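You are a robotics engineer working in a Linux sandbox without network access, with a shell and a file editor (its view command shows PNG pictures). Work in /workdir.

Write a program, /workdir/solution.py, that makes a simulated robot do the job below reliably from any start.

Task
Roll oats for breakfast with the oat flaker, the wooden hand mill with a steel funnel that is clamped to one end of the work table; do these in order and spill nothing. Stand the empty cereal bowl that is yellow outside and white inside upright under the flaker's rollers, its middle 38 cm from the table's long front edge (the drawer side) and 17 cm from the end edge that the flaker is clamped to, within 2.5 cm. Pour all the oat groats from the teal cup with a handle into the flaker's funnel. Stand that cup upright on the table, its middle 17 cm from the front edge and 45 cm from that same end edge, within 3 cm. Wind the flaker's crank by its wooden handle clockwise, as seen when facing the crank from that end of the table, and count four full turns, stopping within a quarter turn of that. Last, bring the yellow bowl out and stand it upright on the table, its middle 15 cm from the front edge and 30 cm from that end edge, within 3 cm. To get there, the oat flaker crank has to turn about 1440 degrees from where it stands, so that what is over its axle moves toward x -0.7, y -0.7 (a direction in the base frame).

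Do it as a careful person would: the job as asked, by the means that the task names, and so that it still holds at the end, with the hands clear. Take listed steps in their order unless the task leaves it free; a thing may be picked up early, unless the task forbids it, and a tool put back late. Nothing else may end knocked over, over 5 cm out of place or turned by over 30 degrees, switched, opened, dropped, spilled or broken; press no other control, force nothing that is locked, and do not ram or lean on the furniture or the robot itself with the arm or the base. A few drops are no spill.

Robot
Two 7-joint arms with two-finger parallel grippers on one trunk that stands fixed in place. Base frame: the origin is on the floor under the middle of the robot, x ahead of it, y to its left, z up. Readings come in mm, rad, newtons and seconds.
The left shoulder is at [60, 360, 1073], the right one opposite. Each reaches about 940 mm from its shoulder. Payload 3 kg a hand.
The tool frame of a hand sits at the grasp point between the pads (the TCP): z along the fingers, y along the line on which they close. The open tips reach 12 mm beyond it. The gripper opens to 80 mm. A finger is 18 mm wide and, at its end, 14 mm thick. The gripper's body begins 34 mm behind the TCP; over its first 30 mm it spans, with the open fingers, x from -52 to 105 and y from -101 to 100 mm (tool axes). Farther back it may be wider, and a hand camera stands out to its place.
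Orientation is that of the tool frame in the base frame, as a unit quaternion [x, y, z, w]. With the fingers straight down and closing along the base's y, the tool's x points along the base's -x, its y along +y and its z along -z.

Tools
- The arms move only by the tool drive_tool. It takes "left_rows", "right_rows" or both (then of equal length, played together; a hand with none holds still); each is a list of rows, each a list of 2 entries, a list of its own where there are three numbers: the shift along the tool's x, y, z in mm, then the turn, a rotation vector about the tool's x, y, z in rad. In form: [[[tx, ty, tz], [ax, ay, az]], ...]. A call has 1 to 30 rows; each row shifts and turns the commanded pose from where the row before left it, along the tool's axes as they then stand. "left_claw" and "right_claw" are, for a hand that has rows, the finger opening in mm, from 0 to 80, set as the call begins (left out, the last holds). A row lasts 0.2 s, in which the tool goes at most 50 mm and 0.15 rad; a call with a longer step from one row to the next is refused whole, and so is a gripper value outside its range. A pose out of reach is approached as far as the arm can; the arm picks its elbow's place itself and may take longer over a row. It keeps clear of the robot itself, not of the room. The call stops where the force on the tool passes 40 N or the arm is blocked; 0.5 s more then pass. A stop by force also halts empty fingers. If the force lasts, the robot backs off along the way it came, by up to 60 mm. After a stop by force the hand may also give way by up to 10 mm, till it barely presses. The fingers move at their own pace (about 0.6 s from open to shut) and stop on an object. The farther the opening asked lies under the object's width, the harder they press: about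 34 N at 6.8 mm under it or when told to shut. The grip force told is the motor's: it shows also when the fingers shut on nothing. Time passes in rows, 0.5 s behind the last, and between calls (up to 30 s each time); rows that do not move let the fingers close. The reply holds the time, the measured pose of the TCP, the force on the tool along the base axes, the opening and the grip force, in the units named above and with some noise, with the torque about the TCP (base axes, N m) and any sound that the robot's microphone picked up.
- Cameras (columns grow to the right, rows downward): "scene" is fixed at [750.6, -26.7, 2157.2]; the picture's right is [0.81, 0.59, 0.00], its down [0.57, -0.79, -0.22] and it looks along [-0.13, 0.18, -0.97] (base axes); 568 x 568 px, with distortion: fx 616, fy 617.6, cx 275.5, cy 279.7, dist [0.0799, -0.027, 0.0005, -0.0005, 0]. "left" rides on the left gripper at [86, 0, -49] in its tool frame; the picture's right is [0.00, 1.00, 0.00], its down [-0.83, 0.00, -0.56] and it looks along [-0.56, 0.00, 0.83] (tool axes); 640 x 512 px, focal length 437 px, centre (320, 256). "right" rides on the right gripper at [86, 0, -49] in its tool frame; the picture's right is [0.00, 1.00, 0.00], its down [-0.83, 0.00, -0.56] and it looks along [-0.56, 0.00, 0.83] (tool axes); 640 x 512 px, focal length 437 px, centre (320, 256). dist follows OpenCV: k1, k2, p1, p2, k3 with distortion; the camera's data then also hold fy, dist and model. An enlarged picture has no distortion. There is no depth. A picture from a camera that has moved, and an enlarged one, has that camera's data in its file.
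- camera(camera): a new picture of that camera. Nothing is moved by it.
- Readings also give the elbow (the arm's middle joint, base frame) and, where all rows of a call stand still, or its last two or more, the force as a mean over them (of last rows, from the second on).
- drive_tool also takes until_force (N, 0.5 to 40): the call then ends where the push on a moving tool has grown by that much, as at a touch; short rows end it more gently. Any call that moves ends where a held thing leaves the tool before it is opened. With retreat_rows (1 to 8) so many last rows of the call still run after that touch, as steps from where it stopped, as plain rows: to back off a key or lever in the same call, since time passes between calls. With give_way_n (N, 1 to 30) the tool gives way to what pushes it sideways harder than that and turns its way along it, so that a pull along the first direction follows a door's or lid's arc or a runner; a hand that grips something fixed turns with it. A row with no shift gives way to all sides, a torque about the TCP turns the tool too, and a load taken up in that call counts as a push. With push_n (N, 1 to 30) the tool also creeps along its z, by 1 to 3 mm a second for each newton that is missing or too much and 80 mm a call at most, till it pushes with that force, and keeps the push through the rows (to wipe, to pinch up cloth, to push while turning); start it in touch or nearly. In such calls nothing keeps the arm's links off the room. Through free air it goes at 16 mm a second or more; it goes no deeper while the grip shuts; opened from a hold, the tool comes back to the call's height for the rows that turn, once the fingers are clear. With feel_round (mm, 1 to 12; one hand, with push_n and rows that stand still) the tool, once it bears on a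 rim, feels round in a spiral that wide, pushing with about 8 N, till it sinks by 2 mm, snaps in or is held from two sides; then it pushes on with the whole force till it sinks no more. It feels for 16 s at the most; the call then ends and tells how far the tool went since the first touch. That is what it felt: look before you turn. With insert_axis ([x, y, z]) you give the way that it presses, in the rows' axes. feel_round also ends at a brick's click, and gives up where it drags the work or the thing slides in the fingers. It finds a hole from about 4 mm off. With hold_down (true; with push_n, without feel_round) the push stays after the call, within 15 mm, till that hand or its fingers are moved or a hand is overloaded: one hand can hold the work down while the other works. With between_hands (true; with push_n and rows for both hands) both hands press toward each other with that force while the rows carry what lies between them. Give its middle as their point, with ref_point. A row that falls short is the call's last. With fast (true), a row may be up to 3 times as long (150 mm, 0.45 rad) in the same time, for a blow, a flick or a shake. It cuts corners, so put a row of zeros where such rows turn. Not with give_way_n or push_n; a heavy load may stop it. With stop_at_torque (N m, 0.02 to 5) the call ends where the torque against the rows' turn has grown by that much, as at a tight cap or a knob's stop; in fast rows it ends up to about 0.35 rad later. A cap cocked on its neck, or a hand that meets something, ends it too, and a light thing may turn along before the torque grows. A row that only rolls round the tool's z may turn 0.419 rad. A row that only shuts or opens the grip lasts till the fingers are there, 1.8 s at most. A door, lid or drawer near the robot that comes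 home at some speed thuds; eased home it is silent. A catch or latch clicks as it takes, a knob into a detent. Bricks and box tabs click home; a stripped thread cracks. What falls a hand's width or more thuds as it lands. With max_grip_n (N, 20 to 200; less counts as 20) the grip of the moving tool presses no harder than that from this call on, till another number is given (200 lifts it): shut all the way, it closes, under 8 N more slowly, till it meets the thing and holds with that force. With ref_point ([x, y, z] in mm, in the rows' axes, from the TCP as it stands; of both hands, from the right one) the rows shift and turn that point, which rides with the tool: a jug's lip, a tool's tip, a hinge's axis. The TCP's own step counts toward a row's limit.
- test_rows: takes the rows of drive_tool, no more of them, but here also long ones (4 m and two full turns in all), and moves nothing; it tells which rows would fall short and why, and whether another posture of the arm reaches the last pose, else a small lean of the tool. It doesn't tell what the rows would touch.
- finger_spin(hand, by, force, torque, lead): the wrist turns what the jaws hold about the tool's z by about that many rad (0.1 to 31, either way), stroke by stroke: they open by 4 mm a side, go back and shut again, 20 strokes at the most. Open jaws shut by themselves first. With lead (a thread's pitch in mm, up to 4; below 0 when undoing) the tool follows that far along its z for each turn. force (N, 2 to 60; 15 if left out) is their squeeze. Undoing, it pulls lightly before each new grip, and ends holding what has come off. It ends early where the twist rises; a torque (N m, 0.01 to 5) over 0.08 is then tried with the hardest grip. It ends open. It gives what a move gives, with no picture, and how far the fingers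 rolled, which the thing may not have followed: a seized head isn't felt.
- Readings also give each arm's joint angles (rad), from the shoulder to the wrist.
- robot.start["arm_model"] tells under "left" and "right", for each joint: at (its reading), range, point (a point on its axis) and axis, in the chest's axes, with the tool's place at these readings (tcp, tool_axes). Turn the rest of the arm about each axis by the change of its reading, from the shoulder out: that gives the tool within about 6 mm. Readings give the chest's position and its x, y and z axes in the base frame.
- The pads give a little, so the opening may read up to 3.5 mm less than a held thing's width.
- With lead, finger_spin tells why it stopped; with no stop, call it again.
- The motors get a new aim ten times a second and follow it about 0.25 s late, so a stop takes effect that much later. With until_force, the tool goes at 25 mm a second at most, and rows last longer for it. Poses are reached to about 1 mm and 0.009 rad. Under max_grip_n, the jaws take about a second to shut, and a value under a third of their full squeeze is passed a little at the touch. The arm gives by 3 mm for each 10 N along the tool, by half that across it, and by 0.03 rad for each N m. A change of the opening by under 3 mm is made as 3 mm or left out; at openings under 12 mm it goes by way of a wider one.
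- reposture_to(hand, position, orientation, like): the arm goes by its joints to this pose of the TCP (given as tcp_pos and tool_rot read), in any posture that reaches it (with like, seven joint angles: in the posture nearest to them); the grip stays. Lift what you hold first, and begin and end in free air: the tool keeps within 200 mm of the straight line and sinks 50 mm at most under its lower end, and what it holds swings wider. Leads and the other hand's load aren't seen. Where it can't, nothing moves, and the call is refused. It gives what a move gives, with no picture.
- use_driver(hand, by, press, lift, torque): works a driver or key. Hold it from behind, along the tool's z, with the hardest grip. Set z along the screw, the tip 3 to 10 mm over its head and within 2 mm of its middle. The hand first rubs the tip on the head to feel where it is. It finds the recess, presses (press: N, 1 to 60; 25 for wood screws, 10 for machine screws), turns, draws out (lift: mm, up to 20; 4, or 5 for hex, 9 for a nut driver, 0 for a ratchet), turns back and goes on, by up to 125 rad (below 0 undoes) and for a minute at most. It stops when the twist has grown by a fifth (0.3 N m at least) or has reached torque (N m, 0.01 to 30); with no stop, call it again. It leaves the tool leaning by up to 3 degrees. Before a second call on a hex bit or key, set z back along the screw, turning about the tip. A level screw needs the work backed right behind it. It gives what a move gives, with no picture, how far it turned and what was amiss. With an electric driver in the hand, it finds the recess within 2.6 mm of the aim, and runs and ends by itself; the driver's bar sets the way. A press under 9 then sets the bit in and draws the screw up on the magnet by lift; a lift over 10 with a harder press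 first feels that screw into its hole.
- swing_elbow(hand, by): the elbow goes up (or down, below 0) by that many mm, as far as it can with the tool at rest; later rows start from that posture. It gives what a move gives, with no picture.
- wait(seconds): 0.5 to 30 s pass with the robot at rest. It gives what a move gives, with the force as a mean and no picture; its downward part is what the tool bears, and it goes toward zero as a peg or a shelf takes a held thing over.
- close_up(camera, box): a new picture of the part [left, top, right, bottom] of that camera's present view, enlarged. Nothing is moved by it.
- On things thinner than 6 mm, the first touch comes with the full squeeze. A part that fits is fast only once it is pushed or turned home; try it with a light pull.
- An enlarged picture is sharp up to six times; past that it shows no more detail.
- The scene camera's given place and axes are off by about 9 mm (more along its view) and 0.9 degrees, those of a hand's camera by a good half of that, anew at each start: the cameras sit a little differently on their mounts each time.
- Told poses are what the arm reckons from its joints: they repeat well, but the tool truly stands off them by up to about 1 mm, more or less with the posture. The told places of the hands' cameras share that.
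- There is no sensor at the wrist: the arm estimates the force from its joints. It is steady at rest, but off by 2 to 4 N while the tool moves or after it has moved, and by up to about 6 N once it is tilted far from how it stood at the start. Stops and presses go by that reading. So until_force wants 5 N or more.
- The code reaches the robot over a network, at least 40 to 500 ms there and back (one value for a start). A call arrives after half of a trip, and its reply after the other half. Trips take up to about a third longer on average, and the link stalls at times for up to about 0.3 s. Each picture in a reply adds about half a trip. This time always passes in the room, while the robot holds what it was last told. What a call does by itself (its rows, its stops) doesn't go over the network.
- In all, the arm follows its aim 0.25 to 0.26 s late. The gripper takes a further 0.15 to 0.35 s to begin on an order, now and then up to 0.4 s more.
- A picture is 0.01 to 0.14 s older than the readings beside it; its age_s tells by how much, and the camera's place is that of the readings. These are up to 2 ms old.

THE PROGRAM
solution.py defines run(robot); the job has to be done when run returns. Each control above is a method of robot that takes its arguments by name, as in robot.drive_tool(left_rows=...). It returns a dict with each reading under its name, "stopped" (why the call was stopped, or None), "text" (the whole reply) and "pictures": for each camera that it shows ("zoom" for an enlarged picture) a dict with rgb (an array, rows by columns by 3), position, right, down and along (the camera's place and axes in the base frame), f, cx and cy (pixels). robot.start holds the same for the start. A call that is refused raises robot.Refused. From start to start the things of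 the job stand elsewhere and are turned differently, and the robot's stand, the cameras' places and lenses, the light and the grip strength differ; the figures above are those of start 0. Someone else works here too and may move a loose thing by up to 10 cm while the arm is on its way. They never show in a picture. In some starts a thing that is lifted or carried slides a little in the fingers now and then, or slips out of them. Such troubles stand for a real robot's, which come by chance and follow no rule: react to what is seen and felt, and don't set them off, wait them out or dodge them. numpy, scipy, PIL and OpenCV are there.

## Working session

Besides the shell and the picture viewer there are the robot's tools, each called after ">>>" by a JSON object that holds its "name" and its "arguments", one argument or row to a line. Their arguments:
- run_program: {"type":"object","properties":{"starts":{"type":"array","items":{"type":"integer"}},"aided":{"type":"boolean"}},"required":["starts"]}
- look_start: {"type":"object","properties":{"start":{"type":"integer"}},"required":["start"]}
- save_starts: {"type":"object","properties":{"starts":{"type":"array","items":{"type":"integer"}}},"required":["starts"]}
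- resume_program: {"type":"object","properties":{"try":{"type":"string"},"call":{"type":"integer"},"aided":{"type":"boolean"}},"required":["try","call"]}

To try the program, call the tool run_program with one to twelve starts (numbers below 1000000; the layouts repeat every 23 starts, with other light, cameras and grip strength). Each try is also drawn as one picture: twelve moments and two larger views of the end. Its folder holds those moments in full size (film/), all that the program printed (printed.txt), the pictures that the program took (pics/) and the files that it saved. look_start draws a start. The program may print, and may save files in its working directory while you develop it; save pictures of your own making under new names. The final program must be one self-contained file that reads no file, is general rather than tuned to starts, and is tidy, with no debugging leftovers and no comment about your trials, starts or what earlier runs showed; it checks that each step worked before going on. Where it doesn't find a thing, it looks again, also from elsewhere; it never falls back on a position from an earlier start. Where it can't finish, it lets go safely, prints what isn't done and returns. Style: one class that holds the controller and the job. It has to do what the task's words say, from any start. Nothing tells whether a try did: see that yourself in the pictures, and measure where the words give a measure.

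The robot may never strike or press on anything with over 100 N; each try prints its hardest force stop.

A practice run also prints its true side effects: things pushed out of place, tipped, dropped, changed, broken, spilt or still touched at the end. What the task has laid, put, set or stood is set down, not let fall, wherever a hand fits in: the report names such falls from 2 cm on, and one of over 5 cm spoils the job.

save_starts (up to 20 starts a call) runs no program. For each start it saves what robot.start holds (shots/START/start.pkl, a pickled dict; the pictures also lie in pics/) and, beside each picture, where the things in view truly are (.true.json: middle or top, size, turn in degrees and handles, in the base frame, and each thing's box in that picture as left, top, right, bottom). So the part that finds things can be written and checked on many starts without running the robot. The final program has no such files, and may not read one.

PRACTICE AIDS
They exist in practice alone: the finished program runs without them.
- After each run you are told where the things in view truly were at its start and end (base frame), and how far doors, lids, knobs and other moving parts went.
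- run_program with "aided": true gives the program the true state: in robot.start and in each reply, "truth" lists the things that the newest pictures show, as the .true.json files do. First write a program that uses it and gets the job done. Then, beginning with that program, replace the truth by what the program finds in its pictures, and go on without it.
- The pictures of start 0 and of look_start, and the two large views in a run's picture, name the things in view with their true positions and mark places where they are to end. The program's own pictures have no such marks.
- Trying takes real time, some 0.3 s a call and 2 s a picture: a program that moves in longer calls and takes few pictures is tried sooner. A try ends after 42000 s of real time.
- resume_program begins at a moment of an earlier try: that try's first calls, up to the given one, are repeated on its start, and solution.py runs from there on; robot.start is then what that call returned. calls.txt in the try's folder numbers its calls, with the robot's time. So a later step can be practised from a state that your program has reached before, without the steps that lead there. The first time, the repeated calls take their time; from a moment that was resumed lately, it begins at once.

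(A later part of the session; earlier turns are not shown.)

>>> {"name": "run_program", "arguments": {
  "starts": [3012,3013,3014,3015,3016,3017,3018,3019,3020,3021,3022,3023],
  "aided": false
}}

```text
start 3012: the program ran to its end; ended at 509 s after 251 calls; force stops 0; side effects: none; picture: runs/042_start3012/film.png
truly, at the start (base frame, mm): cereal bowl middle [585.0, -176.0, 930.0], turned -131.0 degrees; work table top [1259.0, -509.0, 900.0], turned -45.0 degrees; groat scoop middle [731.0, -106.0, 935.0], turned -135.0 degrees; oat flaker hopper middle [643.0, 106.0, 1171.0], turned -135.0 degrees; oat flaker crank middle [546.0, 202.0, 1014.0], turned to 0.0 degrees (shut 0.0, open 360.0)
truly, at the end (base frame, mm): cereal bowl middle [620.0, -225.0, 930.0], turned -154.0 degrees; work table top [1259.0, -509.0, 900.0], turned -45.0 degrees; groat scoop middle [752.0, -317.0, 935.0], turned 176.0 degrees; oat flaker hopper middle [643.0, 106.0, 1171.0], turned -135.0 degrees; oat flaker crank middle [545.0, 202.0, 1014.0], turned to 1439.8 degrees (shut 0.0, open 360.0)
truly, parts that move: oat flaker crank turns from 0 (shut) to 360 (open) degrees: 0 at the start, 0 to 1439.8 on the way, 1439.8 at the end; left work table drawer slides from 0 (shut) to 429 (open) mm: 0 at the start, 0 to 0 on the way, 0 at the end; door lever turns from 0 (shut) to 40 (open) degrees: -0 at the start, -0 to -0 on the way, -0 at the end
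Done: the oats are rolled, and the cup and the bowl stand at their places.

start 3013: the program ran to its end; ended at 557 s after 253 calls; force stops 0; side effects: none; picture: runs/042_start3013/film.png
truly, at the start (base frame, mm): cereal bowl middle [597.0, 35.0, 930.0], turned 152.0 degrees; work table top [1365.0, -332.0, 900.0], turned -45.0 degrees; groat scoop middle [715.0, -176.0, 935.0], turned -135.0 degrees; oat flaker hopper middle [750.0, 283.0, 1171.0], turned -135.0 degrees; oat flaker crank middle [652.0, 379.0, 1014.0], turned to 0.0 degrees (shut 0.0, open 360.0)
truly, at the end (base frame, mm): cereal bowl middle [730.0, -47.0, 930.0], turned 158.0 degrees; groat scoop middle [855.0, -148.0, 935.0], turned 134.0 degrees; oat flaker hopper middle [750.0, 283.0, 1171.0], turned -135.0 degrees; oat flaker crank middle [653.0, 381.0, 1014.0], turned to 1442.1 degrees (shut 0.0, open 360.0)
truly, parts that move: oat flaker crank turns from 0 (shut) to 360 (open) degrees: 0 at the start, 0 to 1442.1 on the way, 1442.1 at the end; left work table drawer slides from 0 (shut) to 429 (open) mm: 0 at the start, 0 to 0 on the way, 0 at the end
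Done: the oats are rolled, and the cup and the bowl stand at their places.

start 3014: the program ran to its end; ended at 449 s after 232 calls; force stops 0; side effects: none; picture: runs/042_start3014/film.png
truly, at the start (base frame, mm): cereal bowl middle [422.0, -84.0, 930.0], turned 42.0 degrees; work table top [1188.0, -438.0, 900.0], turned -45.0 degrees; groat scoop middle [521.0, -164.0, 935.0], turned -135.0 degrees; oat flaker hopper middle [573.0, 177.0, 1171.0], turned -135.0 degrees; oat flaker crank middle [475.0, 273.0, 1014.0], turned to 0.0 degrees (shut 0.0, open 360.0)
truly, at the end (base frame, mm): cereal bowl middle [552.0, -156.0, 930.0], turned 45.0 degrees; groat scoop middle [674.0, -237.0, 935.0], turned -107.0 degrees; oat flaker hopper middle [573.0, 177.0, 1171.0], turned -135.0 degrees; oat flaker crank middle [476.0, 274.0, 1014.0], turned to 1441.7 degrees (shut 0.0, open 360.0)
truly, parts that move: oat flaker crank turns from 0 (shut) to 360 (open) degrees: 0 at the start, 0 to 1441.7 on the way, 1441.7 at the end; left work table drawer slides from 0 (shut) to 429 (open) mm: 0 at the start, 0 to 0 on the way, 0 at the end
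Done: the oats are rolled, and the cup and the bowl stand at their places.

start 3015: the program ran to its end; ended at 513 s after 231 calls; force stops 0; side effects: none; picture: runs/042_start3015/film.png
truly, at the start (base frame, mm): cereal bowl middle [491.0, 18.0, 930.0], turned 115.0 degrees; work table top [1259.0, -438.0, 900.0], turned -45.0 degrees; groat scoop middle [674.0, -358.0, 935.0], turned -135.0 degrees; oat flaker hopper middle [643.0, 177.0, 1171.0], turned -135.0 degrees; oat flaker crank middle [546.0, 273.0, 1014.0], turned to 0.0 degrees (shut 0.0, open 360.0)
truly, at the end (base frame, mm): cereal bowl middle [619.0, -153.0, 930.0], turned 98.0 degrees; groat scoop middle [750.0, -237.0, 935.0], turned -126.0 degrees; oat flaker hopper middle [643.0, 177.0, 1171.0], turned -135.0 degrees; oat flaker crank middle [546.0, 274.0, 1014.0], turned to 1441.2 degrees (shut 0.0, open 360.0)
truly, parts that move: oat flaker crank turns from 0 (shut) to 360 (open) degrees: 0 at the start, 0 to 1441.2 on the way, 1441.2 at the end; left work table drawer slides from 0 (shut) to 429 (open) mm: 0 at the start, 0 to 0 on the way, 0 at the end; door lever turns from 0 (shut) to 40 (open) degrees: -0 at the start, -0 to -0 on the way, -0 at the end
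Done: the oats are rolled, and the cup and the bowl stand at their places.

start 3016: the program ran to its end; ended at 460 s after 231 calls; force stops 0; side effects: none; picture: runs/042_start3016/film.png
truly, at the start (base frame, mm): cereal bowl middle [415.0, -46.0, 930.0], turned -126.0 degrees; work table top [1188.0, -509.0, 900.0], turned -45.0 degrees; groat scoop middle [473.0, -222.0, 935.0], turned -135.0 degrees; oat flaker hopper middle [573.0, 106.0, 1171.0], turned -135.0 degrees; oat flaker crank middle [475.0, 202.0, 1014.0], turned to 0.0 degrees (shut 0.0, open 360.0)
truly, at the end (base frame, mm): cereal bowl middle [553.0, -229.0, 930.0], turned -152.0 degrees; groat scoop middle [683.0, -318.0, 935.0], turned -147.0 degrees; oat flaker hopper middle [573.0, 106.0, 1171.0], turned -135.0 degrees; oat flaker crank middle [475.0, 202.0, 1014.0], turned to 1439.6 degrees (shut 0.0, open 360.0)
truly, parts that move: oat flaker crank turns from 0 (shut) to 360 (open) degrees: 0 at the start, 0 to 1439.6 on the way, 1439.6 at the end; left work table drawer slides from 0 (shut) to 429 (open) mm: 0 at the start, 0 to 0 on the way, 0 at the end
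Done: the oats are rolled, and the cup and the bowl stand at their places.

start 3017: the program ran to its end; ended at 550 s after 273 calls; force stops 0; side effects: none; picture: runs/042_start3017/film.png
truly, at the start (base frame, mm): cereal bowl middle [680.0, -88.0, 930.0], turned 132.0 degrees; work table top [1400.0, -509.0, 900.0], turned -45.0 degrees; groat scoop middle [845.0, -359.0, 935.0], turned -135.0 degrees; oat flaker hopper middle [785.0, 106.0, 1171.0], turned -135.0 degrees; oat flaker crank middle [687.0, 202.0, 1014.0], turned to 0.0 degrees (shut 0.0, open 360.0)
truly, at the end (base frame, mm): cereal bowl middle [763.0, -228.0, 930.0], turned 103.0 degrees; work table top [1400.0, -509.0, 900.0], turned -45.0 degrees; groat scoop middle [896.0, -322.0, 935.0], turned 156.0 degrees; oat flaker hopper middle [785.0, 106.0, 1171.0], turned -135.0 degrees; oat flaker crank middle [686.0, 202.0, 1014.0], turned to 1439.1 degrees (shut 0.0, open 360.0)
truly, parts that move: oat flaker crank turns from 0 (shut) to 360 (open) degrees: 0 at the start, 0 to 1439.1 on the way, 1439.1 at the end; left work table drawer slides from 0 (shut) to 429 (open) mm: 0 at the start, 0 to 0 on the way, 0 at the end
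Done: the oats are rolled, and the cup and the bowl stand at their places.

start 3018: the program ran to its end; ended at 508 s after 236 calls; force stops 0; side effects: none; picture: runs/042_start3018/film.png
truly, at the start (base frame, mm): cereal bowl middle [515.0, -126.0, 930.0], turned -24.0 degrees; work table top [1188.0, -509.0, 900.0], turned -45.0 degrees; groat scoop middle [685.0, -322.0, 935.0], turned -135.0 degrees; oat flaker hopper middle [573.0, 106.0, 1171.0], turned -135.0 degrees; oat flaker crank middle [475.0, 202.0, 1014.0], turned to 0.0 degrees (shut 0.0, open 360.0)
truly, at the end (base frame, mm): cereal bowl middle [547.0, -223.0, 930.0], turned -15.0 degrees; groat scoop middle [679.0, -312.0, 935.0], turned -127.0 degrees; oat flaker hopper middle [573.0, 106.0, 1171.0], turned -135.0 degrees; oat flaker crank middle [476.0, 204.0, 1014.0], turned to 1441.8 degrees (shut 0.0, open 360.0)
truly, parts that move: oat flaker crank turns from 0 (shut) to 360 (open) degrees: 0 at the start, 0 to 1441.8 on the way, 1441.8 at the end; left work table drawer slides from 0 (shut) to 429 (open) mm: 0 at the start, 0 to 0 on the way, 0 at the end
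Done: the oats are rolled, and the cup and the bowl stand at their places.

start 3019: the program ran to its end; ended at 478 s after 249 calls; force stops 0; side effects: none; picture: runs/042_start3019/film.png
truly, at the start (base frame, mm): cereal bowl middle [631.0, -146.0, 930.0], turned -45.0 degrees; work table top [1329.0, -509.0, 900.0], turned -45.0 degrees; groat scoop middle [763.0, -307.0, 935.0], turned -135.0 degrees; oat flaker hopper middle [714.0, 106.0, 1171.0], turned -135.0 degrees; oat flaker crank middle [616.0, 202.0, 1014.0], turned to 0.0 degrees (shut 0.0, open 360.0)
truly, at the end (base frame, mm): cereal bowl middle [690.0, -220.0, 930.0], turned -45.0 degrees; work table top [1329.0, -509.0, 900.0], turned -45.0 degrees; groat scoop middle [826.0, -310.0, 935.0], turned -149.0 degrees; oat flaker hopper middle [714.0, 106.0, 1171.0], turned -135.0 degrees; oat flaker crank middle [615.0, 201.0, 1014.0], turned to 1438.8 degrees (shut 0.0, open 360.0)
truly, parts that move: oat flaker crank turns from 0 (shut) to 360 (open) degrees: 0 at the start, 0 to 1438.8 on the way, 1438.8 at the end; left work table drawer slides from 0 (shut) to 429 (open) mm: 0 at the start, 0 to 0 on the way, 0 at the end
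Done: the oats are rolled, and the cup and the bowl stand at their places.

start 3020: the program ran to its end; ended at 495 s after 230 calls; force stops 0; side effects: none; picture: runs/042_start3020/film.png
truly, at the start (base frame, mm): cereal bowl middle [535.0, -119.0, 930.0], turned 131.0 degrees; work table top [1188.0, -438.0, 900.0], turned -45.0 degrees; groat scoop middle [771.0, -329.0, 935.0], turned -135.0 degrees; oat flaker hopper middle [573.0, 177.0, 1171.0], turned -135.0 degrees; oat flaker crank middle [475.0, 273.0, 1014.0], turned to 0.0 degrees (shut 0.0, open 360.0)
truly, at the end (base frame, mm): cereal bowl middle [553.0, -156.0, 930.0], turned 99.0 degrees; groat scoop middle [678.0, -237.0, 935.0], turned -106.0 degrees; oat flaker hopper middle [573.0, 177.0, 1171.0], turned -135.0 degrees; oat flaker crank middle [475.0, 273.0, 1014.0], turned to 1440.5 degrees (shut 0.0, open 360.0)
truly, parts that move: oat flaker crank turns from 0 (shut) to 360 (open) degrees: 0 at the start, 0 to 1440.5 on the way, 1440.5 at the end; left work table drawer slides from 0 (shut) to 429 (open) mm: 0 at the start, 0 to 0 on the way, 0 at the end
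Done: the oats are rolled, and the cup and the bowl stand at their places.

start 3021: the program ran to its end; ended at 470 s after 231 calls; force stops 0; side effects: none; picture: runs/042_start3021/film.png
truly, at the start (base frame, mm): cereal bowl middle [433.0, -36.0, 930.0], turned -60.0 degrees; work table top [1188.0, -438.0, 900.0], turned -45.0 degrees; groat scoop middle [586.0, -131.0, 935.0], turned -135.0 degrees; oat flaker hopper middle [573.0, 177.0, 1171.0], turned -135.0 degrees; oat flaker crank middle [475.0, 273.0, 1014.0], turned to 0.0 degrees (shut 0.0, open 360.0)
truly, at the end (base frame, mm): cereal bowl middle [549.0, -153.0, 930.0], turned -83.0 degrees; work table top [1188.0, -438.0, 900.0], turned -45.0 degrees; groat scoop middle [678.0, -236.0, 935.0], turned -106.0 degrees; oat flaker hopper middle [573.0, 177.0, 1171.0], turned -135.0 degrees; oat flaker crank middle [475.0, 273.0, 1014.0], turned to 1439.6 degrees (shut 0.0, open 360.0)
truly, parts that move: oat flaker crank turns from 0 (shut) to 360 (open) degrees: 0 at the start, 0 to 1439.6 on the way, 1439.6 at the end; left work table drawer slides from 0 (shut) to 429 (open) mm: 0 at the start, 0 to 0 on the way, 0 at the end
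Done: the oats are rolled, and the cup and the bowl stand at their places.

start 3022: the program ran to its end; ended at 534 s after 234 calls; force stops 0; side effects: none; picture: runs/042_start3022/film.png
truly, at the start (base frame, mm): cereal bowl middle [377.0, -23.0, 930.0], turned -135.0 degrees; work table top [1188.0, -438.0, 900.0], turned -45.0 degrees; groat scoop middle [587.0, -70.0, 935.0], turned -135.0 degrees; oat flaker hopper middle [573.0, 177.0, 1171.0], turned -135.0 degrees; oat flaker crank middle [475.0, 273.0, 1014.0], turned to 0.0 degrees (shut 0.0, open 360.0)
truly, at the end (base frame, mm): cereal bowl middle [546.0, -154.0, 930.0], turned -159.0 degrees; work table top [1188.0, -438.0, 900.0], turned -45.0 degrees; groat scoop middle [675.0, -234.0, 935.0], turned -106.0 degrees; oat flaker hopper middle [573.0, 177.0, 1171.0], turned -135.0 degrees; oat flaker crank middle [476.0, 274.0, 1014.0], turned to 1441.0 degrees (shut 0.0, open 360.0)
truly, parts that move: oat flaker crank turns from 0 (shut) to 360 (open) degrees: 0 at the start, 0 to 1441 on the way, 1441 at the end; left work table drawer slides from 0 (shut) to 429 (open) mm: 0 at the start, 0 to 0 on the way, 0 at the end
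Done: the oats are rolled, and the cup and the bowl stand at their places.

start 3023: the program ran to its end; ended at 710 s after 311 calls; force stops 0; side effects: none; picture: runs/042_start3023/film.png
truly, at the start (base frame, mm): cereal bowl middle [610.0, -144.0, 930.0], turned -58.0 degrees; work table top [1400.0, -509.0, 900.0], turned -45.0 degrees; groat scoop middle [956.0, -377.0, 935.0], turned -135.0 degrees; oat flaker hopper middle [785.0, 106.0, 1171.0], turned -135.0 degrees; oat flaker crank middle [687.0, 202.0, 1014.0], turned to 0.0 degrees (shut 0.0, open 360.0)
truly, at the end (base frame, mm): cereal bowl middle [764.0, -226.0, 930.0], turned -91.0 degrees; groat scoop middle [898.0, -323.0, 935.0], turned 153.0 degrees; oat flaker hopper middle [785.0, 106.0, 1171.0], turned -135.0 degrees; oat flaker crank middle [688.0, 203.0, 1014.0], turned to 1441.0 degrees (shut 0.0, open 360.0)
truly, parts that move: oat flaker crank turns from 0 (shut) to 360 (open) degrees: 0 at the start, 0 to 1441 on the way, 1441 at the end; left work table drawer slides from 0 (shut) to 429 (open) mm: 0 at the start, 0 to 0 on the way, 0 at the end
Done: the oats are rolled, and the cup and the bowl stand at their places.
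```

```bash
cd /workdir && sed -n 520,1000p solution.py
```

```text
        """Plans that go on to tip the cup over the funnel, clear of its handle, and to right it."""
        def ways(plan):
            facing, tool = heading((plan["pose"] @ plan["grip"])[:, 0]), inv(plan["grip"])
            for off, gap in product((10, -10, 25, -25, 45, -45, 65, -65), (16, 26)):
                lip = wrap(heading(tool[:, 2]) + off * DEG)
                if abs(lip) > 50 * DEG:
                    way = [self.pouring_pose(facing, lip, gap, part) @ tool for part in np.linspace(0, tilt, 7)]
                    cost = gap / 30 - 0.5 + 2.5 * (abs(off) > 45)      # groats may catch beside a finger
                    yield cost, way, dict(lip=(facing, lip, gap), upright=plan["pose"])

        plans = self.extend(plans, "tip", ways, WIDTH["cup"], "cup")
        return self.extend(plans, "right", lambda plan: [(0, plan["tip"][-2::-1] + [plan["upright"]], {})],
                           WIDTH["cup"], "cup", keep=30)

    def pouring_spots(self):
        """Spots from which one of the hands can take the cup and pour, found from the pour backwards."""
        spots = {}
        for hand in HANDS:
            options = [dict(cost=cost, grip=grip, pose=self.over_funnel(facing, grip) @ inv(grip))
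                       for (cost, grip), facing in product(self.grips("cup", True), np.arange(0, 360, 15) * DEG)]
            plans = self.plan_tip(self.plans_from(hand, options, WIDTH["cup"])[:500])
            for plan in self.plan_carry(plans, "cup", self.free_spots("cup")):
                spots.setdefault(plan["spot"].tobytes(), (plan["cost"], plan["spot"]))
        return sorted(spots.values(), key=lambda spot: spot[0])[:12]

    def free_spots(self, kind, cost=0.0, shun=()):
        """Spots on the free part of the table, off the places to shun."""
        return [(cost + norm(place - FREE_PLACES[-1]) / 500, shift(place) @ turn(UP, angle * DEG))
                for place in FREE_PLACES if all(norm(place - other) > reach for other, reach in shun)
                for angle in range(0, 360, 30 if kind == "cup" else 60)]

    def best_plan(self, planner):
        """The best plan of either hand, or None. planner(hand) gives that hand's plans."""
        plans = []
        for hand in HANDS:
            plans += planner(hand)[:1]
            if plans and plans[0]["cost"] < EASY:
                break
        return min(plans, key=lambda plan: plan["cost"], default=None)

    def crank_pose(self, angle, roll, slant):
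        """The tool on the crank's handle: slanted to the axle, and rolled about it."""
        along = np.cos(slant) * U - np.sin(slant) * UP
        return shift(self.crank_point(angle)) @ turn(U, roll) @ aim(-4 * along, along, -U)

    def crank_stroke(self, start, end, roll, slant):
        """The poses of one stroke, in which the hand turns with the handle."""
        return [self.crank_pose(angle, roll + angle - start, slant) for angle in np.linspace(start, end, 10)]

    def stroke_ends(self, goal):
        """The crank's angles from here to the goal, about a stroke apart."""
        return np.linspace(self.crank_angle, goal, max(round((goal - self.crank_angle) / STROKE), 1) + 1)

    def plan_crank(self, hand, goal):
        """Plans that come up to the crank's handle and wind it."""
        options = [dict(pose=self.crank_pose(self.crank_angle, *hold), holds=[hold])
                   for hold in product(np.arange(-180, 180, 15) * DEG, CRANK_SLANTS)]
        return self.plan_strokes(self.plan_approach(hand, "crank", options, keep=80), goal, keep=80)

    def plan_strokes(self, plans, goal, keep=30):
        """Plans that go on with the strokes of the next turn, or with as many as the hand can do.
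        Each stroke's hold on the handle is much like the one before."""
        def ways(plan):
            for change in ((0, 0), (25, 0), (-25, 0), (0, 10), (0, -10)):
                hold = plan["holds"][-1] + np.multiply(change, DEG)
                if np.isclose(hold[1], CRANK_SLANTS).any():
                    way = self.crank_stroke(start, end, *hold)[::3]
                    yield 0.03 * any(change), way, dict(holds=plan["holds"] + [hold])

        angles, furthest = self.stroke_ends(goal)[:7], []
        for done, (start, end) in enumerate(zip(angles, angles[1:]), 1):
            plans = self.extend(plans, "stroke", ways, OPENING["crank"], ignore=("crank",), keep=keep)
            undone = len(angles) - 1 - done
            furthest = [dict(plan, cost=6 * plan["cost"] / done + 10 * undone) for plan in plans] or furthest
        return furthest

    def plan_leave(self, hand):
        """Plans that roll the open fingers round the crank's handle and draw them back from it."""
        def ways(plan):
            handle = shift(apply(plan["pose"], 4 * UP))
            for roll in np.arange(-120, 61, 30) * DEG:
                rolled = handle @ turn(U, roll) @ inv(handle) @ plan["pose"]
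                yield abs(roll) / 2, [rolled, rolled @ shift(-STANDOFF * UP)], {}

        return self.extend(self.plans_here(hand), "leave", ways, OPENING["crank"], ignore=("crank",))

    # ---- Moving ----

    def read_pose(self, hand):
        """The tool's measured pose in the base frame."""
        pose = shift(self.state[hand + "_tcp_pos"])
        pose[:3, :3] = Rotation.from_quat(self.state[hand + "_tool_rot"]).as_matrix()
        return pose

    def pose(self, hand):
        return inv(self.table) @ self.read_pose(hand)

    def commanded(self, hand):
        return inv(self.table) @ self.command[hand]

    def joints(self, hand):
        return np.array(self.state[hand + "_joint angles"], float)

    def width(self, hand):
        return self.state[hand + "_width"]

    def rows(self, hand, way, step, swing):
        """The rows that lead along a way of tool poses, and the pose after each."""
        poses = [self.commanded(hand)]
        for end in way:
            poses += [pose[0] for pose in steps_between(poses[-1][None], end[None], step, swing)]
        moves = [inv(before) @ after for before, after in zip(poses, poses[1:])]
        return [[move[:3, 3].tolist(), Rotation.from_matrix(move[:3, :3]).as_rotvec().tolist()]
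                for move in moves], poses[1:]

    def move(self, hand, way, step=30.0, swing=0.1, give=5.0, **options):
        """Drive the tool along a way. Returns whether it got to within give of the end."""
        rows, poses = self.rows(hand, way, step, swing)
        for first in range(0, len(rows), 30):
            part = rows[first:first + 30]
            self.state.update(self.robot.drive_tool(**{hand + "_rows": part}, **options))
            self.command[hand] = self.table @ poses[first + len(part) - 1]
            off = inv(self.command[hand]) @ self.read_pose(hand)
            if (self.state["stopped"] or norm(off[:3, 3]) > give
                    or Rotation.from_matrix(off[:3, :3]).magnitude() > 0.01 * give):
                self.command[hand] = self.read_pose(hand)
                return False
        return True

    def set_fingers(self, hand, opening):
        self.state.update(self.robot.drive_tool(**{hand + "_rows": [STILL] * 4, hand + "_claw": opening}))
        if self.state["stopped"]:
            self.command[hand] = self.read_pose(hand)

    def follows(self, hand, way):
        """Whether the arm, as it stands, tells that it can follow this way."""
        rows, _ = self.rows(hand, way, 1000, 2)
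        return "fall short" not in self.robot.test_rows(**{hand + "_rows": rows})["text"]

    def link_costs(self, hand, ends, starts, goals):
        """What the straight ways by the joints from starts to goals cost, as links of a route
        between two ends. Near these the arm may come as close to things as it is there."""
        obstacles, opening = self.obstacles(hand), self.width(hand)
        dense = np.linspace(starts, goals, 24).reshape(-1, 7)
        at_ends, gaps = (self.clearance(hand, joints, obstacles, opening) for joints in (ends, dense))
        end_places, places = (self.forward(hand, joints)[0][:, :3, 3] for joints in (ends, dense))
        wanted = np.minimum((at_ends + norm(places[:, None] - end_places, axis=2) / 5).min(1), 60)
        least = np.minimum(np.maximum(wanted - 30, at_ends.min()), 15) - 3
        cost = np.where(gaps > least, np.maximum(wanted - gaps, 0) / 8, np.inf)
        cost += sum(norm(dense - posture, axis=1) < 0.3 for posture in self.shunned[hand])
        return cost.reshape(24, -1).max(0) + np.abs(goals - starts).max(1)

    def route(self, hand, goal):
        """Postures that lead to a goal on a clear way, or None. The way may lift the hand at either
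        end; if that is not enough, it goes by random postures round about."""
        ends = np.array([self.joints(hand), goal])
        tools = self.forward(hand, ends)[0]
        likely = np.vstack([ends, REST] + [self.track(hand, ends, shift(UP * rise) @ tools, 12, damping=1e-2)[0]
                                           for rise in (100, 200, 320)])
        best, route = np.inf, None
        for count in (0, 300, 300, 300):
            one, other = self.random.choice(likely, (2, count))
            drawn = one + (other - one) * self.random.random((count, 1)) + self.random.normal(0, 0.3, (count, 7))
            nodes = np.vstack([likely, drawn])
            gaps = self.clearance(hand, nodes, self.obstacles(hand))
            nodes = np.vstack([ends, nodes[2:][self.strain(hand, nodes, gaps)[2:] < 4]])
            out, back = (self.link_costs(hand, ends, end[None], nodes) for end in ends)
            to_start, to_goal = np.abs(nodes - ends[:, None]).max(2)
            firsts, seconds = np.transpose(list(product(np.argsort(out + to_goal / 2)[:18],
                                                        np.argsort(back + to_start / 2)[:18])))
            costs = out[firsts] + self.link_costs(hand, ends, nodes[firsts], nodes[seconds]) + back[seconds]
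            costs += 0.1 * (firsts > 1) + 0.1 * ((seconds > 1) & (seconds != firsts))
            if costs.min() < best:
                best, route = costs.min(), nodes[[0, firsts[costs.argmin()], seconds[costs.argmin()], 1]]
            if best < to_goal[0] + 2.5:
                break
        return route

    def travel(self, hand, goal):
        """Bring the empty hand into a posture by its joints. Returns whether it got there."""
        route = self.route(hand, goal)
        if route is None:
            self.shunned[hand].append(goal)
            return False
        for start, end in zip(route, route[1:]):
            for joints in np.linspace(start, end, int(np.ceil(np.abs(end - start).max())) + 1)[1:]:
                before = self.joints(hand)
                if not self.reposture(hand, joints):
                    self.shunned[hand] += [joints, goal]
                    if norm(self.joints(hand) - before) > 0.05:
                        self.reposture(hand, before)
                    return False
        return True

    def reposture(self, hand, joints):
        target = self.table @ self.forward(hand, joints[None])[0][0]
        try:
            self.state.update(self.robot.reposture_to(
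                hand=hand, position=target[:3, 3].tolist(), like=joints.tolist(),
                orientation=Rotation.from_matrix(target[:3, :3]).as_quat().tolist()))
        except self.robot.Refused:
            return False
        there = not self.state["stopped"] and norm((self.read_pose(hand) - target)[:3, 3]) < 3
        self.command[hand] = target if there else self.read_pose(hand)
        return there

    def ease_off(self, hand):
        """Shift the hand a little to where it has most room, on a way that brings it no nearer to things."""
        obstacles, opening = self.obstacles(hand), self.width(hand)
        ends = np.array([shift(offset) @ self.commanded(hand) for offset in grid(70, 35, 3)])
        joints = np.tile(self.joints(hand), (len(ends), 1))
        least = min(self.clearance(hand, joints[:1], obstacles, opening)[0] - 1, GOOD_CLEARANCE)
        clear = np.ones(len(ends), bool)
        for targets in steps_between(np.tile(self.commanded(hand), (len(ends), 1, 1)), ends, 10, 1):
            joints, miss = self.track(hand, joints, targets, 3)
            gaps = self.clearance(hand, joints, obstacles, opening)
            clear &= (gaps > least) & (miss < 2)
        if clear.any():
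            self.move(hand, [ends[clear][gaps[clear].argmax()]], step=15, until_force=12)

    def rest(self, *hands):
        """Draw these arms, or both, in and out of the way."""
        for hand in hands or sorted(HANDS, key=lambda hand: -self.pose(hand)[2, 3]):
            for attempt in range(ATTEMPTS):
                if attempt:
                    self.ease_off(hand)
                if np.abs(self.joints(hand) - REST).max() < 0.25 or self.travel(hand, REST):
                    break
            else:
                raise RuntimeError(f"the {hand} arm has no clear way back")

    # ---- Seeing ----

    def view(self, name, picture=None):
        """A camera's picture as layers that bring out the things, with the camera's data."""
        picture = picture or self.robot.camera(camera=name)["pictures"][name]
        rgb = cv2.GaussianBlur(np.float32(picture["rgb"] * self.gains[name]), (0, 0), 0.7) + 8
        red, green, blue = cv2.split(rgb)
        total = red + green + blue
        told = aim(picture["position"], np.array(picture["along"]), np.array(picture["right"]))
        view = dict(name=name, told=told, focal=np.array([picture["f"], picture.get("fy", picture["f"])]),
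                    centre=np.array([picture["cx"], picture["cy"]]) - 0.5, dist=picture.get("dist", (0, 0)),
                    colour=np.log(rgb), light=np.log(total), blue=np.log(blue),
                    teal=(np.minimum(green, blue) - red) / (total + 30), grey=(blue - red) / (blue + red))
        if name in HANDS:
            view.update(joints=self.joints(name), opening=self.width(name), pads=view["light"].copy())
            hidden = np.zeros(total.shape, np.uint8)
            for side in (-1, 1):
                corners = [[x, side * (view["opening"] / 2 + y), z] for x in (-12, 12)
                           for y, z in ((-2, 15), (17, 15), (-2, -25), (30, -25))]
                outline = self.pixels(view, apply(self.owner_pose(view, "hand"), np.array(corners)))
                cv2.fillConvexPoly(hidden, cv2.convexHull(outline.astype(np.int32)), 1)
            for layer in ("colour", "light", "blue", "teal", "grey"):
                view[layer][hidden > 0] = np.nan
        return view

    def balance(self, views):
        """Take each camera's colour cast out of its later pictures, by how it shows the table's wood."""
        for name in self.gains:
            wood = np.vstack([self.sample(view, "colour", WORK_MIDDLE + grid(160, 8))
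                              for view in views if view["name"] == name]) - np.log(WOOD_COLOUR)
            self.gains[name] = np.exp(np.nan_to_num(np.nanmedian(wood[:, 1:2] - wood, 0)))

    def eye(self, view):
        """The camera's true pose, as far as it is known."""
        return inv(self.table) @ view["told"] @ self.mounts[view["name"]]

    def owner_pose(self, view, owner):
        """The pose of the table, of the flaker, or of the hand that took the picture."""
        if owner == "hand":
            return inv(self.table) @ view["told"] @ inv(CAMERA)
        return shift(self.flaker) if owner == "flaker" else np.eye(4)

    def pixels(self, view, points):
        local = apply(inv(self.eye(view)), points)
        flat = local[..., :2] / np.maximum(local[..., 2:], 1e-3)
        square = np.minimum((flat ** 2).sum(-1, keepdims=True), 2)
        flat = flat * (1 + view["dist"][0] * square + view["dist"][1] * square ** 2)
        return np.clip(flat * view["focal"] + view["centre"], -2000, 2000).astype(np.float32)

    def sample(self, view, layer, points):
        """A layer's values where the points show; NaN where they are not in sight."""
        where = self.pixels(view, points).reshape(-1, points.shape[-2], 2)
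        parts = [cv2.remap(view[layer], where[first:first + 30000], None, cv2.INTER_LINEAR,
                           borderMode=cv2.BORDER_CONSTANT, borderValue=(np.nan,) * 4)
                 for first in range(0, len(where), 30000)]
        return np.concatenate(parts).reshape(points.shape[:-1] + view[layer].shape[2:])

    def contrast(self, view, layer, points, across, full):
        """For each point, by what share of full the layer drops from -across to +across."""
        drop = self.sample(view, layer, points - across) - self.sample(view, layer, points + across)
        return np.clip((norm(drop, axis=-1) if layer == "colour" else drop) / full, -0.3, 1)

    def pad_edges(self, view):
        """Edges of the dark finger pads: points, the way into the dark, and the way along."""
        edges = []
        for side in (-1, 1):
            back = side * (view["opening"] / 2 + PAD_THICKNESS)
            edges += [([PAD_SIDE, back, z], -side * V, UP) for z in np.linspace(PAD_HEEL + 2, PAD_TIP - 2, 7)]
            edges += [([PAD_SIDE, back - side * y, PAD_TIP], -UP, V) for y in np.linspace(2, 7, 5)]
        return np.array(edges, float).transpose(1, 0, 2)

    def table_edges(self, view):
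        """The table's edges near its corner, the lower ones too where they show: points, out and along."""
        eye = self.eye(view)[:3, 3]
        edges = []
        for along, out, lengths in ((U, -V, np.arange(30, 700, 25)), (V, -U, np.arange(30, 330, 15))):
            for depth in (0, TABLE_THICKNESS) if eye @ out > 0 else (0,):
                edges += [(along * length - UP * depth, out, along) for length in lengths]
        return np.array(edges).transpose(1, 0, 2)

    @staticmethod
    def funnel_edges():
        """The funnel's rim, on the flaker: points, out and along."""
        out = level(np.arange(40) * 9 * DEG)
        return np.array([out * FUNNEL_RADIUS + UP * FUNNEL_TOP, out, np.cross(UP, out)])

    @staticmethod
    def hub_edges():
        """The outline of the crank's steel hub, on the flaker: points, out and along."""
        out = np.roll(level(np.arange(24) * 15 * DEG), 1, axis=1)
        return np.array([HUB_FACE + out * HUB_RADIUS, out, np.cross(U, out)])

    def find_pads(self, hand):
        """Set a hand camera's place by where its own finger pads show at two openings, so that the
        back of each pad fits in both pictures. Returns a new view from that camera."""
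        views = []
        for opening in (20, 40):
            self.set_fingers(hand, opening)
            views.append(self.view(hand))
        for reach, step in ((26, 1.6), (5, 0.5)):
            offsets, fits = grid(reach, step, 3), []
            for view in views:
                points, across, _ = self.pad_edges(view)
                tool = self.owner_pose(view, "hand")
                moved = apply(tool, points) - (offsets @ self.eye(view)[:3, :3].T)[:, None]
                fits.append(self.contrast(view, "pads", moved, across @ tool[:3, :3].T * step, 0.6))
            backs, tips = np.split(np.hstack(fits).reshape(len(offsets), 4, -1), [7], 2)
            score = share(backs, 0.7).min(1) * (1 + share(tips, 1).mean(1))
            self.mounts[hand] = self.mounts[hand] @ shift(offsets[score.argmax()])
        return self.view(hand)

    def find_funnel(self, view, near, reach):
        """The likeliest places of the flaker, by the funnel's dark steel disc, with their scores."""
        rim, out, _ = self.funnel_edges()[:, ::2]
        places = near + grid(reach, 4 if reach > 100 else 2)
        edge = share(self.contrast(view, "grey", places[:, None] + rim, out * 4.5, 0.2), 0.8)
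        places, edge = places[edge > 0.3], edge[edge > 0.3]
        if not len(places):
            return []
        inside = self.sample(view, "light", places[:, None] + np.vstack([rim - out * 14, rim - out * 32]))
        around = np.nan_to_num(self.sample(view, "light", places[:, None] + rim + out * 25), nan=6).mean(1)
        score = edge * np.minimum(((inside < around[:, None]).mean(1) + 0.1) / 0.6, 1)
        found = []
        for index in np.argsort(-score)[:300]:
            if all(norm(places[index] - place) > 40 for _, place in found):
                found.append((score[index], places[index]))
        return found[:3]

    def aim_by_funnel(self, view):
        """Turn a camera on its mount till the funnel shows where it is known to be."""
        for _, place in self.find_funnel(view, self.flaker, 100)[:1]:
            seen, known = apply(inv(self.eye(view)), np.array([place, self.flaker]) + UP * FUNNEL_TOP)
            self.mounts[view["name"]] = self.mounts[view["name"]] @ turn(np.cross(seen, known) / (seen @ known))

    def find_heading(self, views):
        """Turn the table's frame about the flaker to where its edges lie on those in the pictures:
        adjust from each of the likeliest headings and keep the best fit, which is returned."""
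        angles = np.arange(-20, 20.1, 0.4) * DEG
        turns = np.array([shift(self.flaker) @ turn(UP, angle) @ shift(-self.flaker) for angle in angles])
        score = 0
        for view in views:
            points, out, _ = self.table_edges(view)
            score += np.nansum(self.contrast(view, "colour", apply(turns, points), out * 7, 0.35), 1)
        table, flaker, mounts, results = self.table, self.flaker, self.mounts, []
        for _ in range(4):
            self.table, self.flaker, self.mounts = table @ turns[score.argmax()], flaker, dict(mounts)
            results.append((self.adjust(views), self.table, self.flaker, self.mounts))
            score[np.abs(angles - angles[score.argmax()]) < 1.5 * DEG] = -np.inf
        fit, self.table, self.flaker, self.mounts = max(results, key=lambda result: result[0])
        return fit

    def sight_edges(self, view, owner, layer, edges, reach):
        """Rays from the camera to the strongest steps of a layer within reach across the edges."""
        points, across, along = edges
        pose = self.owner_pose(view, owner)
        offsets = np.linspace(-reach, reach, 41)
        length = {"table": 8.0, "flaker": 2.0, "hand": 0.4}[owner]
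        spots = points[:, None] + across[:, None] * offsets[:, None]
        profile = sum(self.sample(view, layer, apply(pose, spots + along[:, None] * length * side))
                      for side in (-1, -0.5, 0, 0.5, 1)) / 5
        drop = profile[:, :-4] - profile[:, 4:]
        drop = norm(drop, axis=-1) if layer == "colour" else drop
        seen = np.isfinite(drop).all(1)
        found = spots[seen, drop[seen].argmax(1) + 2]
        rays = apply(inv(self.eye(view)) @ pose, found)
        return view, owner, points[seen], along[seen], rays / norm(rays, axis=1, keepdims=True)

    def adjust(self, views):
        """Fit the table, the flaker's seat and the cameras' mounts to the edges in the pictures.
        Returns what share of the edges then fits, for the camera and the thing with the least."""
        def misses(values, sights):
            self.table = shift(values[:3] + UP * TABLE_HEIGHT) @ turn(UP, values[3])
            self.flaker = FLAKER_SEAT + [*values[4:6], 0]
            for name, error in zip(self.mounts, values[6:].reshape(3, 6)):
                self.mounts[name] = shift(error[:3]) @ turn(error[3:])
            result = []
            for view, owner, points, along, rays in sights:
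                local = inv(self.eye(view)) @ self.owner_pose(view, owner)
                normal = np.cross(apply(local, points), along @ local[:3, :3].T)
                result.append((normal * rays).sum(1) / norm(normal, axis=1) * view["focal"][0])
            return result

        spread = np.r_[1e4, 1e4, 1, 10, 1, 2, 6, 6, 12, [0.6 * DEG] * 3, ([3, 3, 6] + [0.35 * DEG] * 3) * 2]
        values = np.concatenate([self.table[:3, 3] - UP * TABLE_HEIGHT, [heading(self.table[:, 0])],
                                 (self.flaker - FLAKER_SEAT)[:2]]
                                + [np.r_[mount[:3, 3], Rotation.from_matrix(mount[:3, :3]).as_rotvec()]
                                   for mount in self.mounts.values()])
        for reach in (14, 8, 5):
            sights = []
            for view in views:
                sights.append(self.sight_edges(view, "table", "colour", self.table_edges(view), reach))
                if self.faces(view, FUNNEL_TOP * UP, UP):
                    sights.append(self.sight_edges(view, "flaker", "grey", self.funnel_edges(), reach * 0.7))
                if self.faces(view, HUB_FACE, -U):
                    sights.append(self.sight_edges(view, "flaker", "grey", self.hub_edges(), reach * 0.6))
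                if view["name"] in HANDS:
                    sights.append(self.sight_edges(view, "hand", "pads", self.pad_edges(view), 2))
            values = least_squares(
                lambda x: np.r_[np.arcsinh(np.concatenate(misses(x, sights))) / 2, x / spread],
                values, x_scale=np.minimum(spread, np.r_[5, 5, 5, DEG, [10] * 20]), max_nfev=30).x
            result = misses(values, sights)
        fits = {}
        for miss, (view, owner, *_) in zip(result, sights):
            fits.setdefault((view["name"], owner), []).extend(np.abs(miss) < 2)
        return min(np.mean(fit) for fit in fits.values() if len(fit) >= 12)

    def faces(self, view, point, normal):
        """Whether the camera looks squarely enough at a round part of the flaker to see its outline."""
        way = self.eye(view)[:3, 3] - self.flaker - point
        return way @ normal > 0.84 * norm(way)

    def find_crank(self, view):
        """The crank's angle, by both edges of its bent steel arm, and how well they show."""
        length = np.linspace(16, 84, 16)
        middle = np.c_[np.full(16, 7.0), np.abs(length - 50) * 0.26 - 13, -length]
        points, across = np.vstack([middle + 5 * V, middle - 5 * V]), np.repeat([2.5 * V, -2.5 * V], 16, 0)
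        angles = self.crank_angle + np.arange(-180, 180) * DEG
        scores = []
        for angle in angles:
            pose = shift(self.flaker + HUB_FACE) @ turn(U, angle)
            edges = self.contrast(view, "colour", apply(pose, points), across @ pose[:3, :3].T, 0.5)
            scores.append(share(edges, 0.8))
        scores = smooth_round(scores)
        return angles[scores.argmax()], scores.max()

    def rim_score(self, view, kind, poses, width):
        """How well the bowl's or the cup's rim shows with the thing at each of these poses."""
        out = level(np.arange(36) * 10 * DEG)
        top, across = UP * HEIGHT[kind], out @ poses[0, :3, :3].T * width
        if kind == "bowl":
            return self.contrast(view, "blue", apply(poses, top + out * BOWL_WHITE), across, 0.45)
        outline = self.contrast(view, "teal", apply(poses, top + out * RADIUS["cup"]), across, 0.22)
        mouth = self.contrast(view, "light", apply(poses, top + out * CUP_MOUTH), -across, 0.5)
        rim, around = (self.sample(view, "teal", apply(poses, top + out * radius)) for radius in (32.5, 45))
        mouth *= np.clip(np.maximum(rim / 0.04, (rim - around) / 0.12), 0, 1)
        return np.maximum(outline, mouth)

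    def search(self, view, kind, near, reach, least):
        """The best place for a thing within reach of a pose, shifted level, and its score.
        least is the share of the rim that has to be in sight for a full score."""
        best, scores = near, []
        for span, step, width in ((reach, 4 if reach > 150 else 2, 3.0), (4, 0.5, 1.2)):
            poses = np.tile(best, (len(grid(span, step)), 1, 1))
            poses[:, :3, 3] += grid(span, step)
            possible = (poses[:, :2, 3].min(1) > 0) & (poses[:, 1, 3] < BACK_ROW)
            scores.append(share(self.rim_score(view, kind, poses, width), least) * possible)
            best = poses[scores[-1].argmax()]
        return best, scores[0].max()

    def handle_heading(self, view, cup):
```

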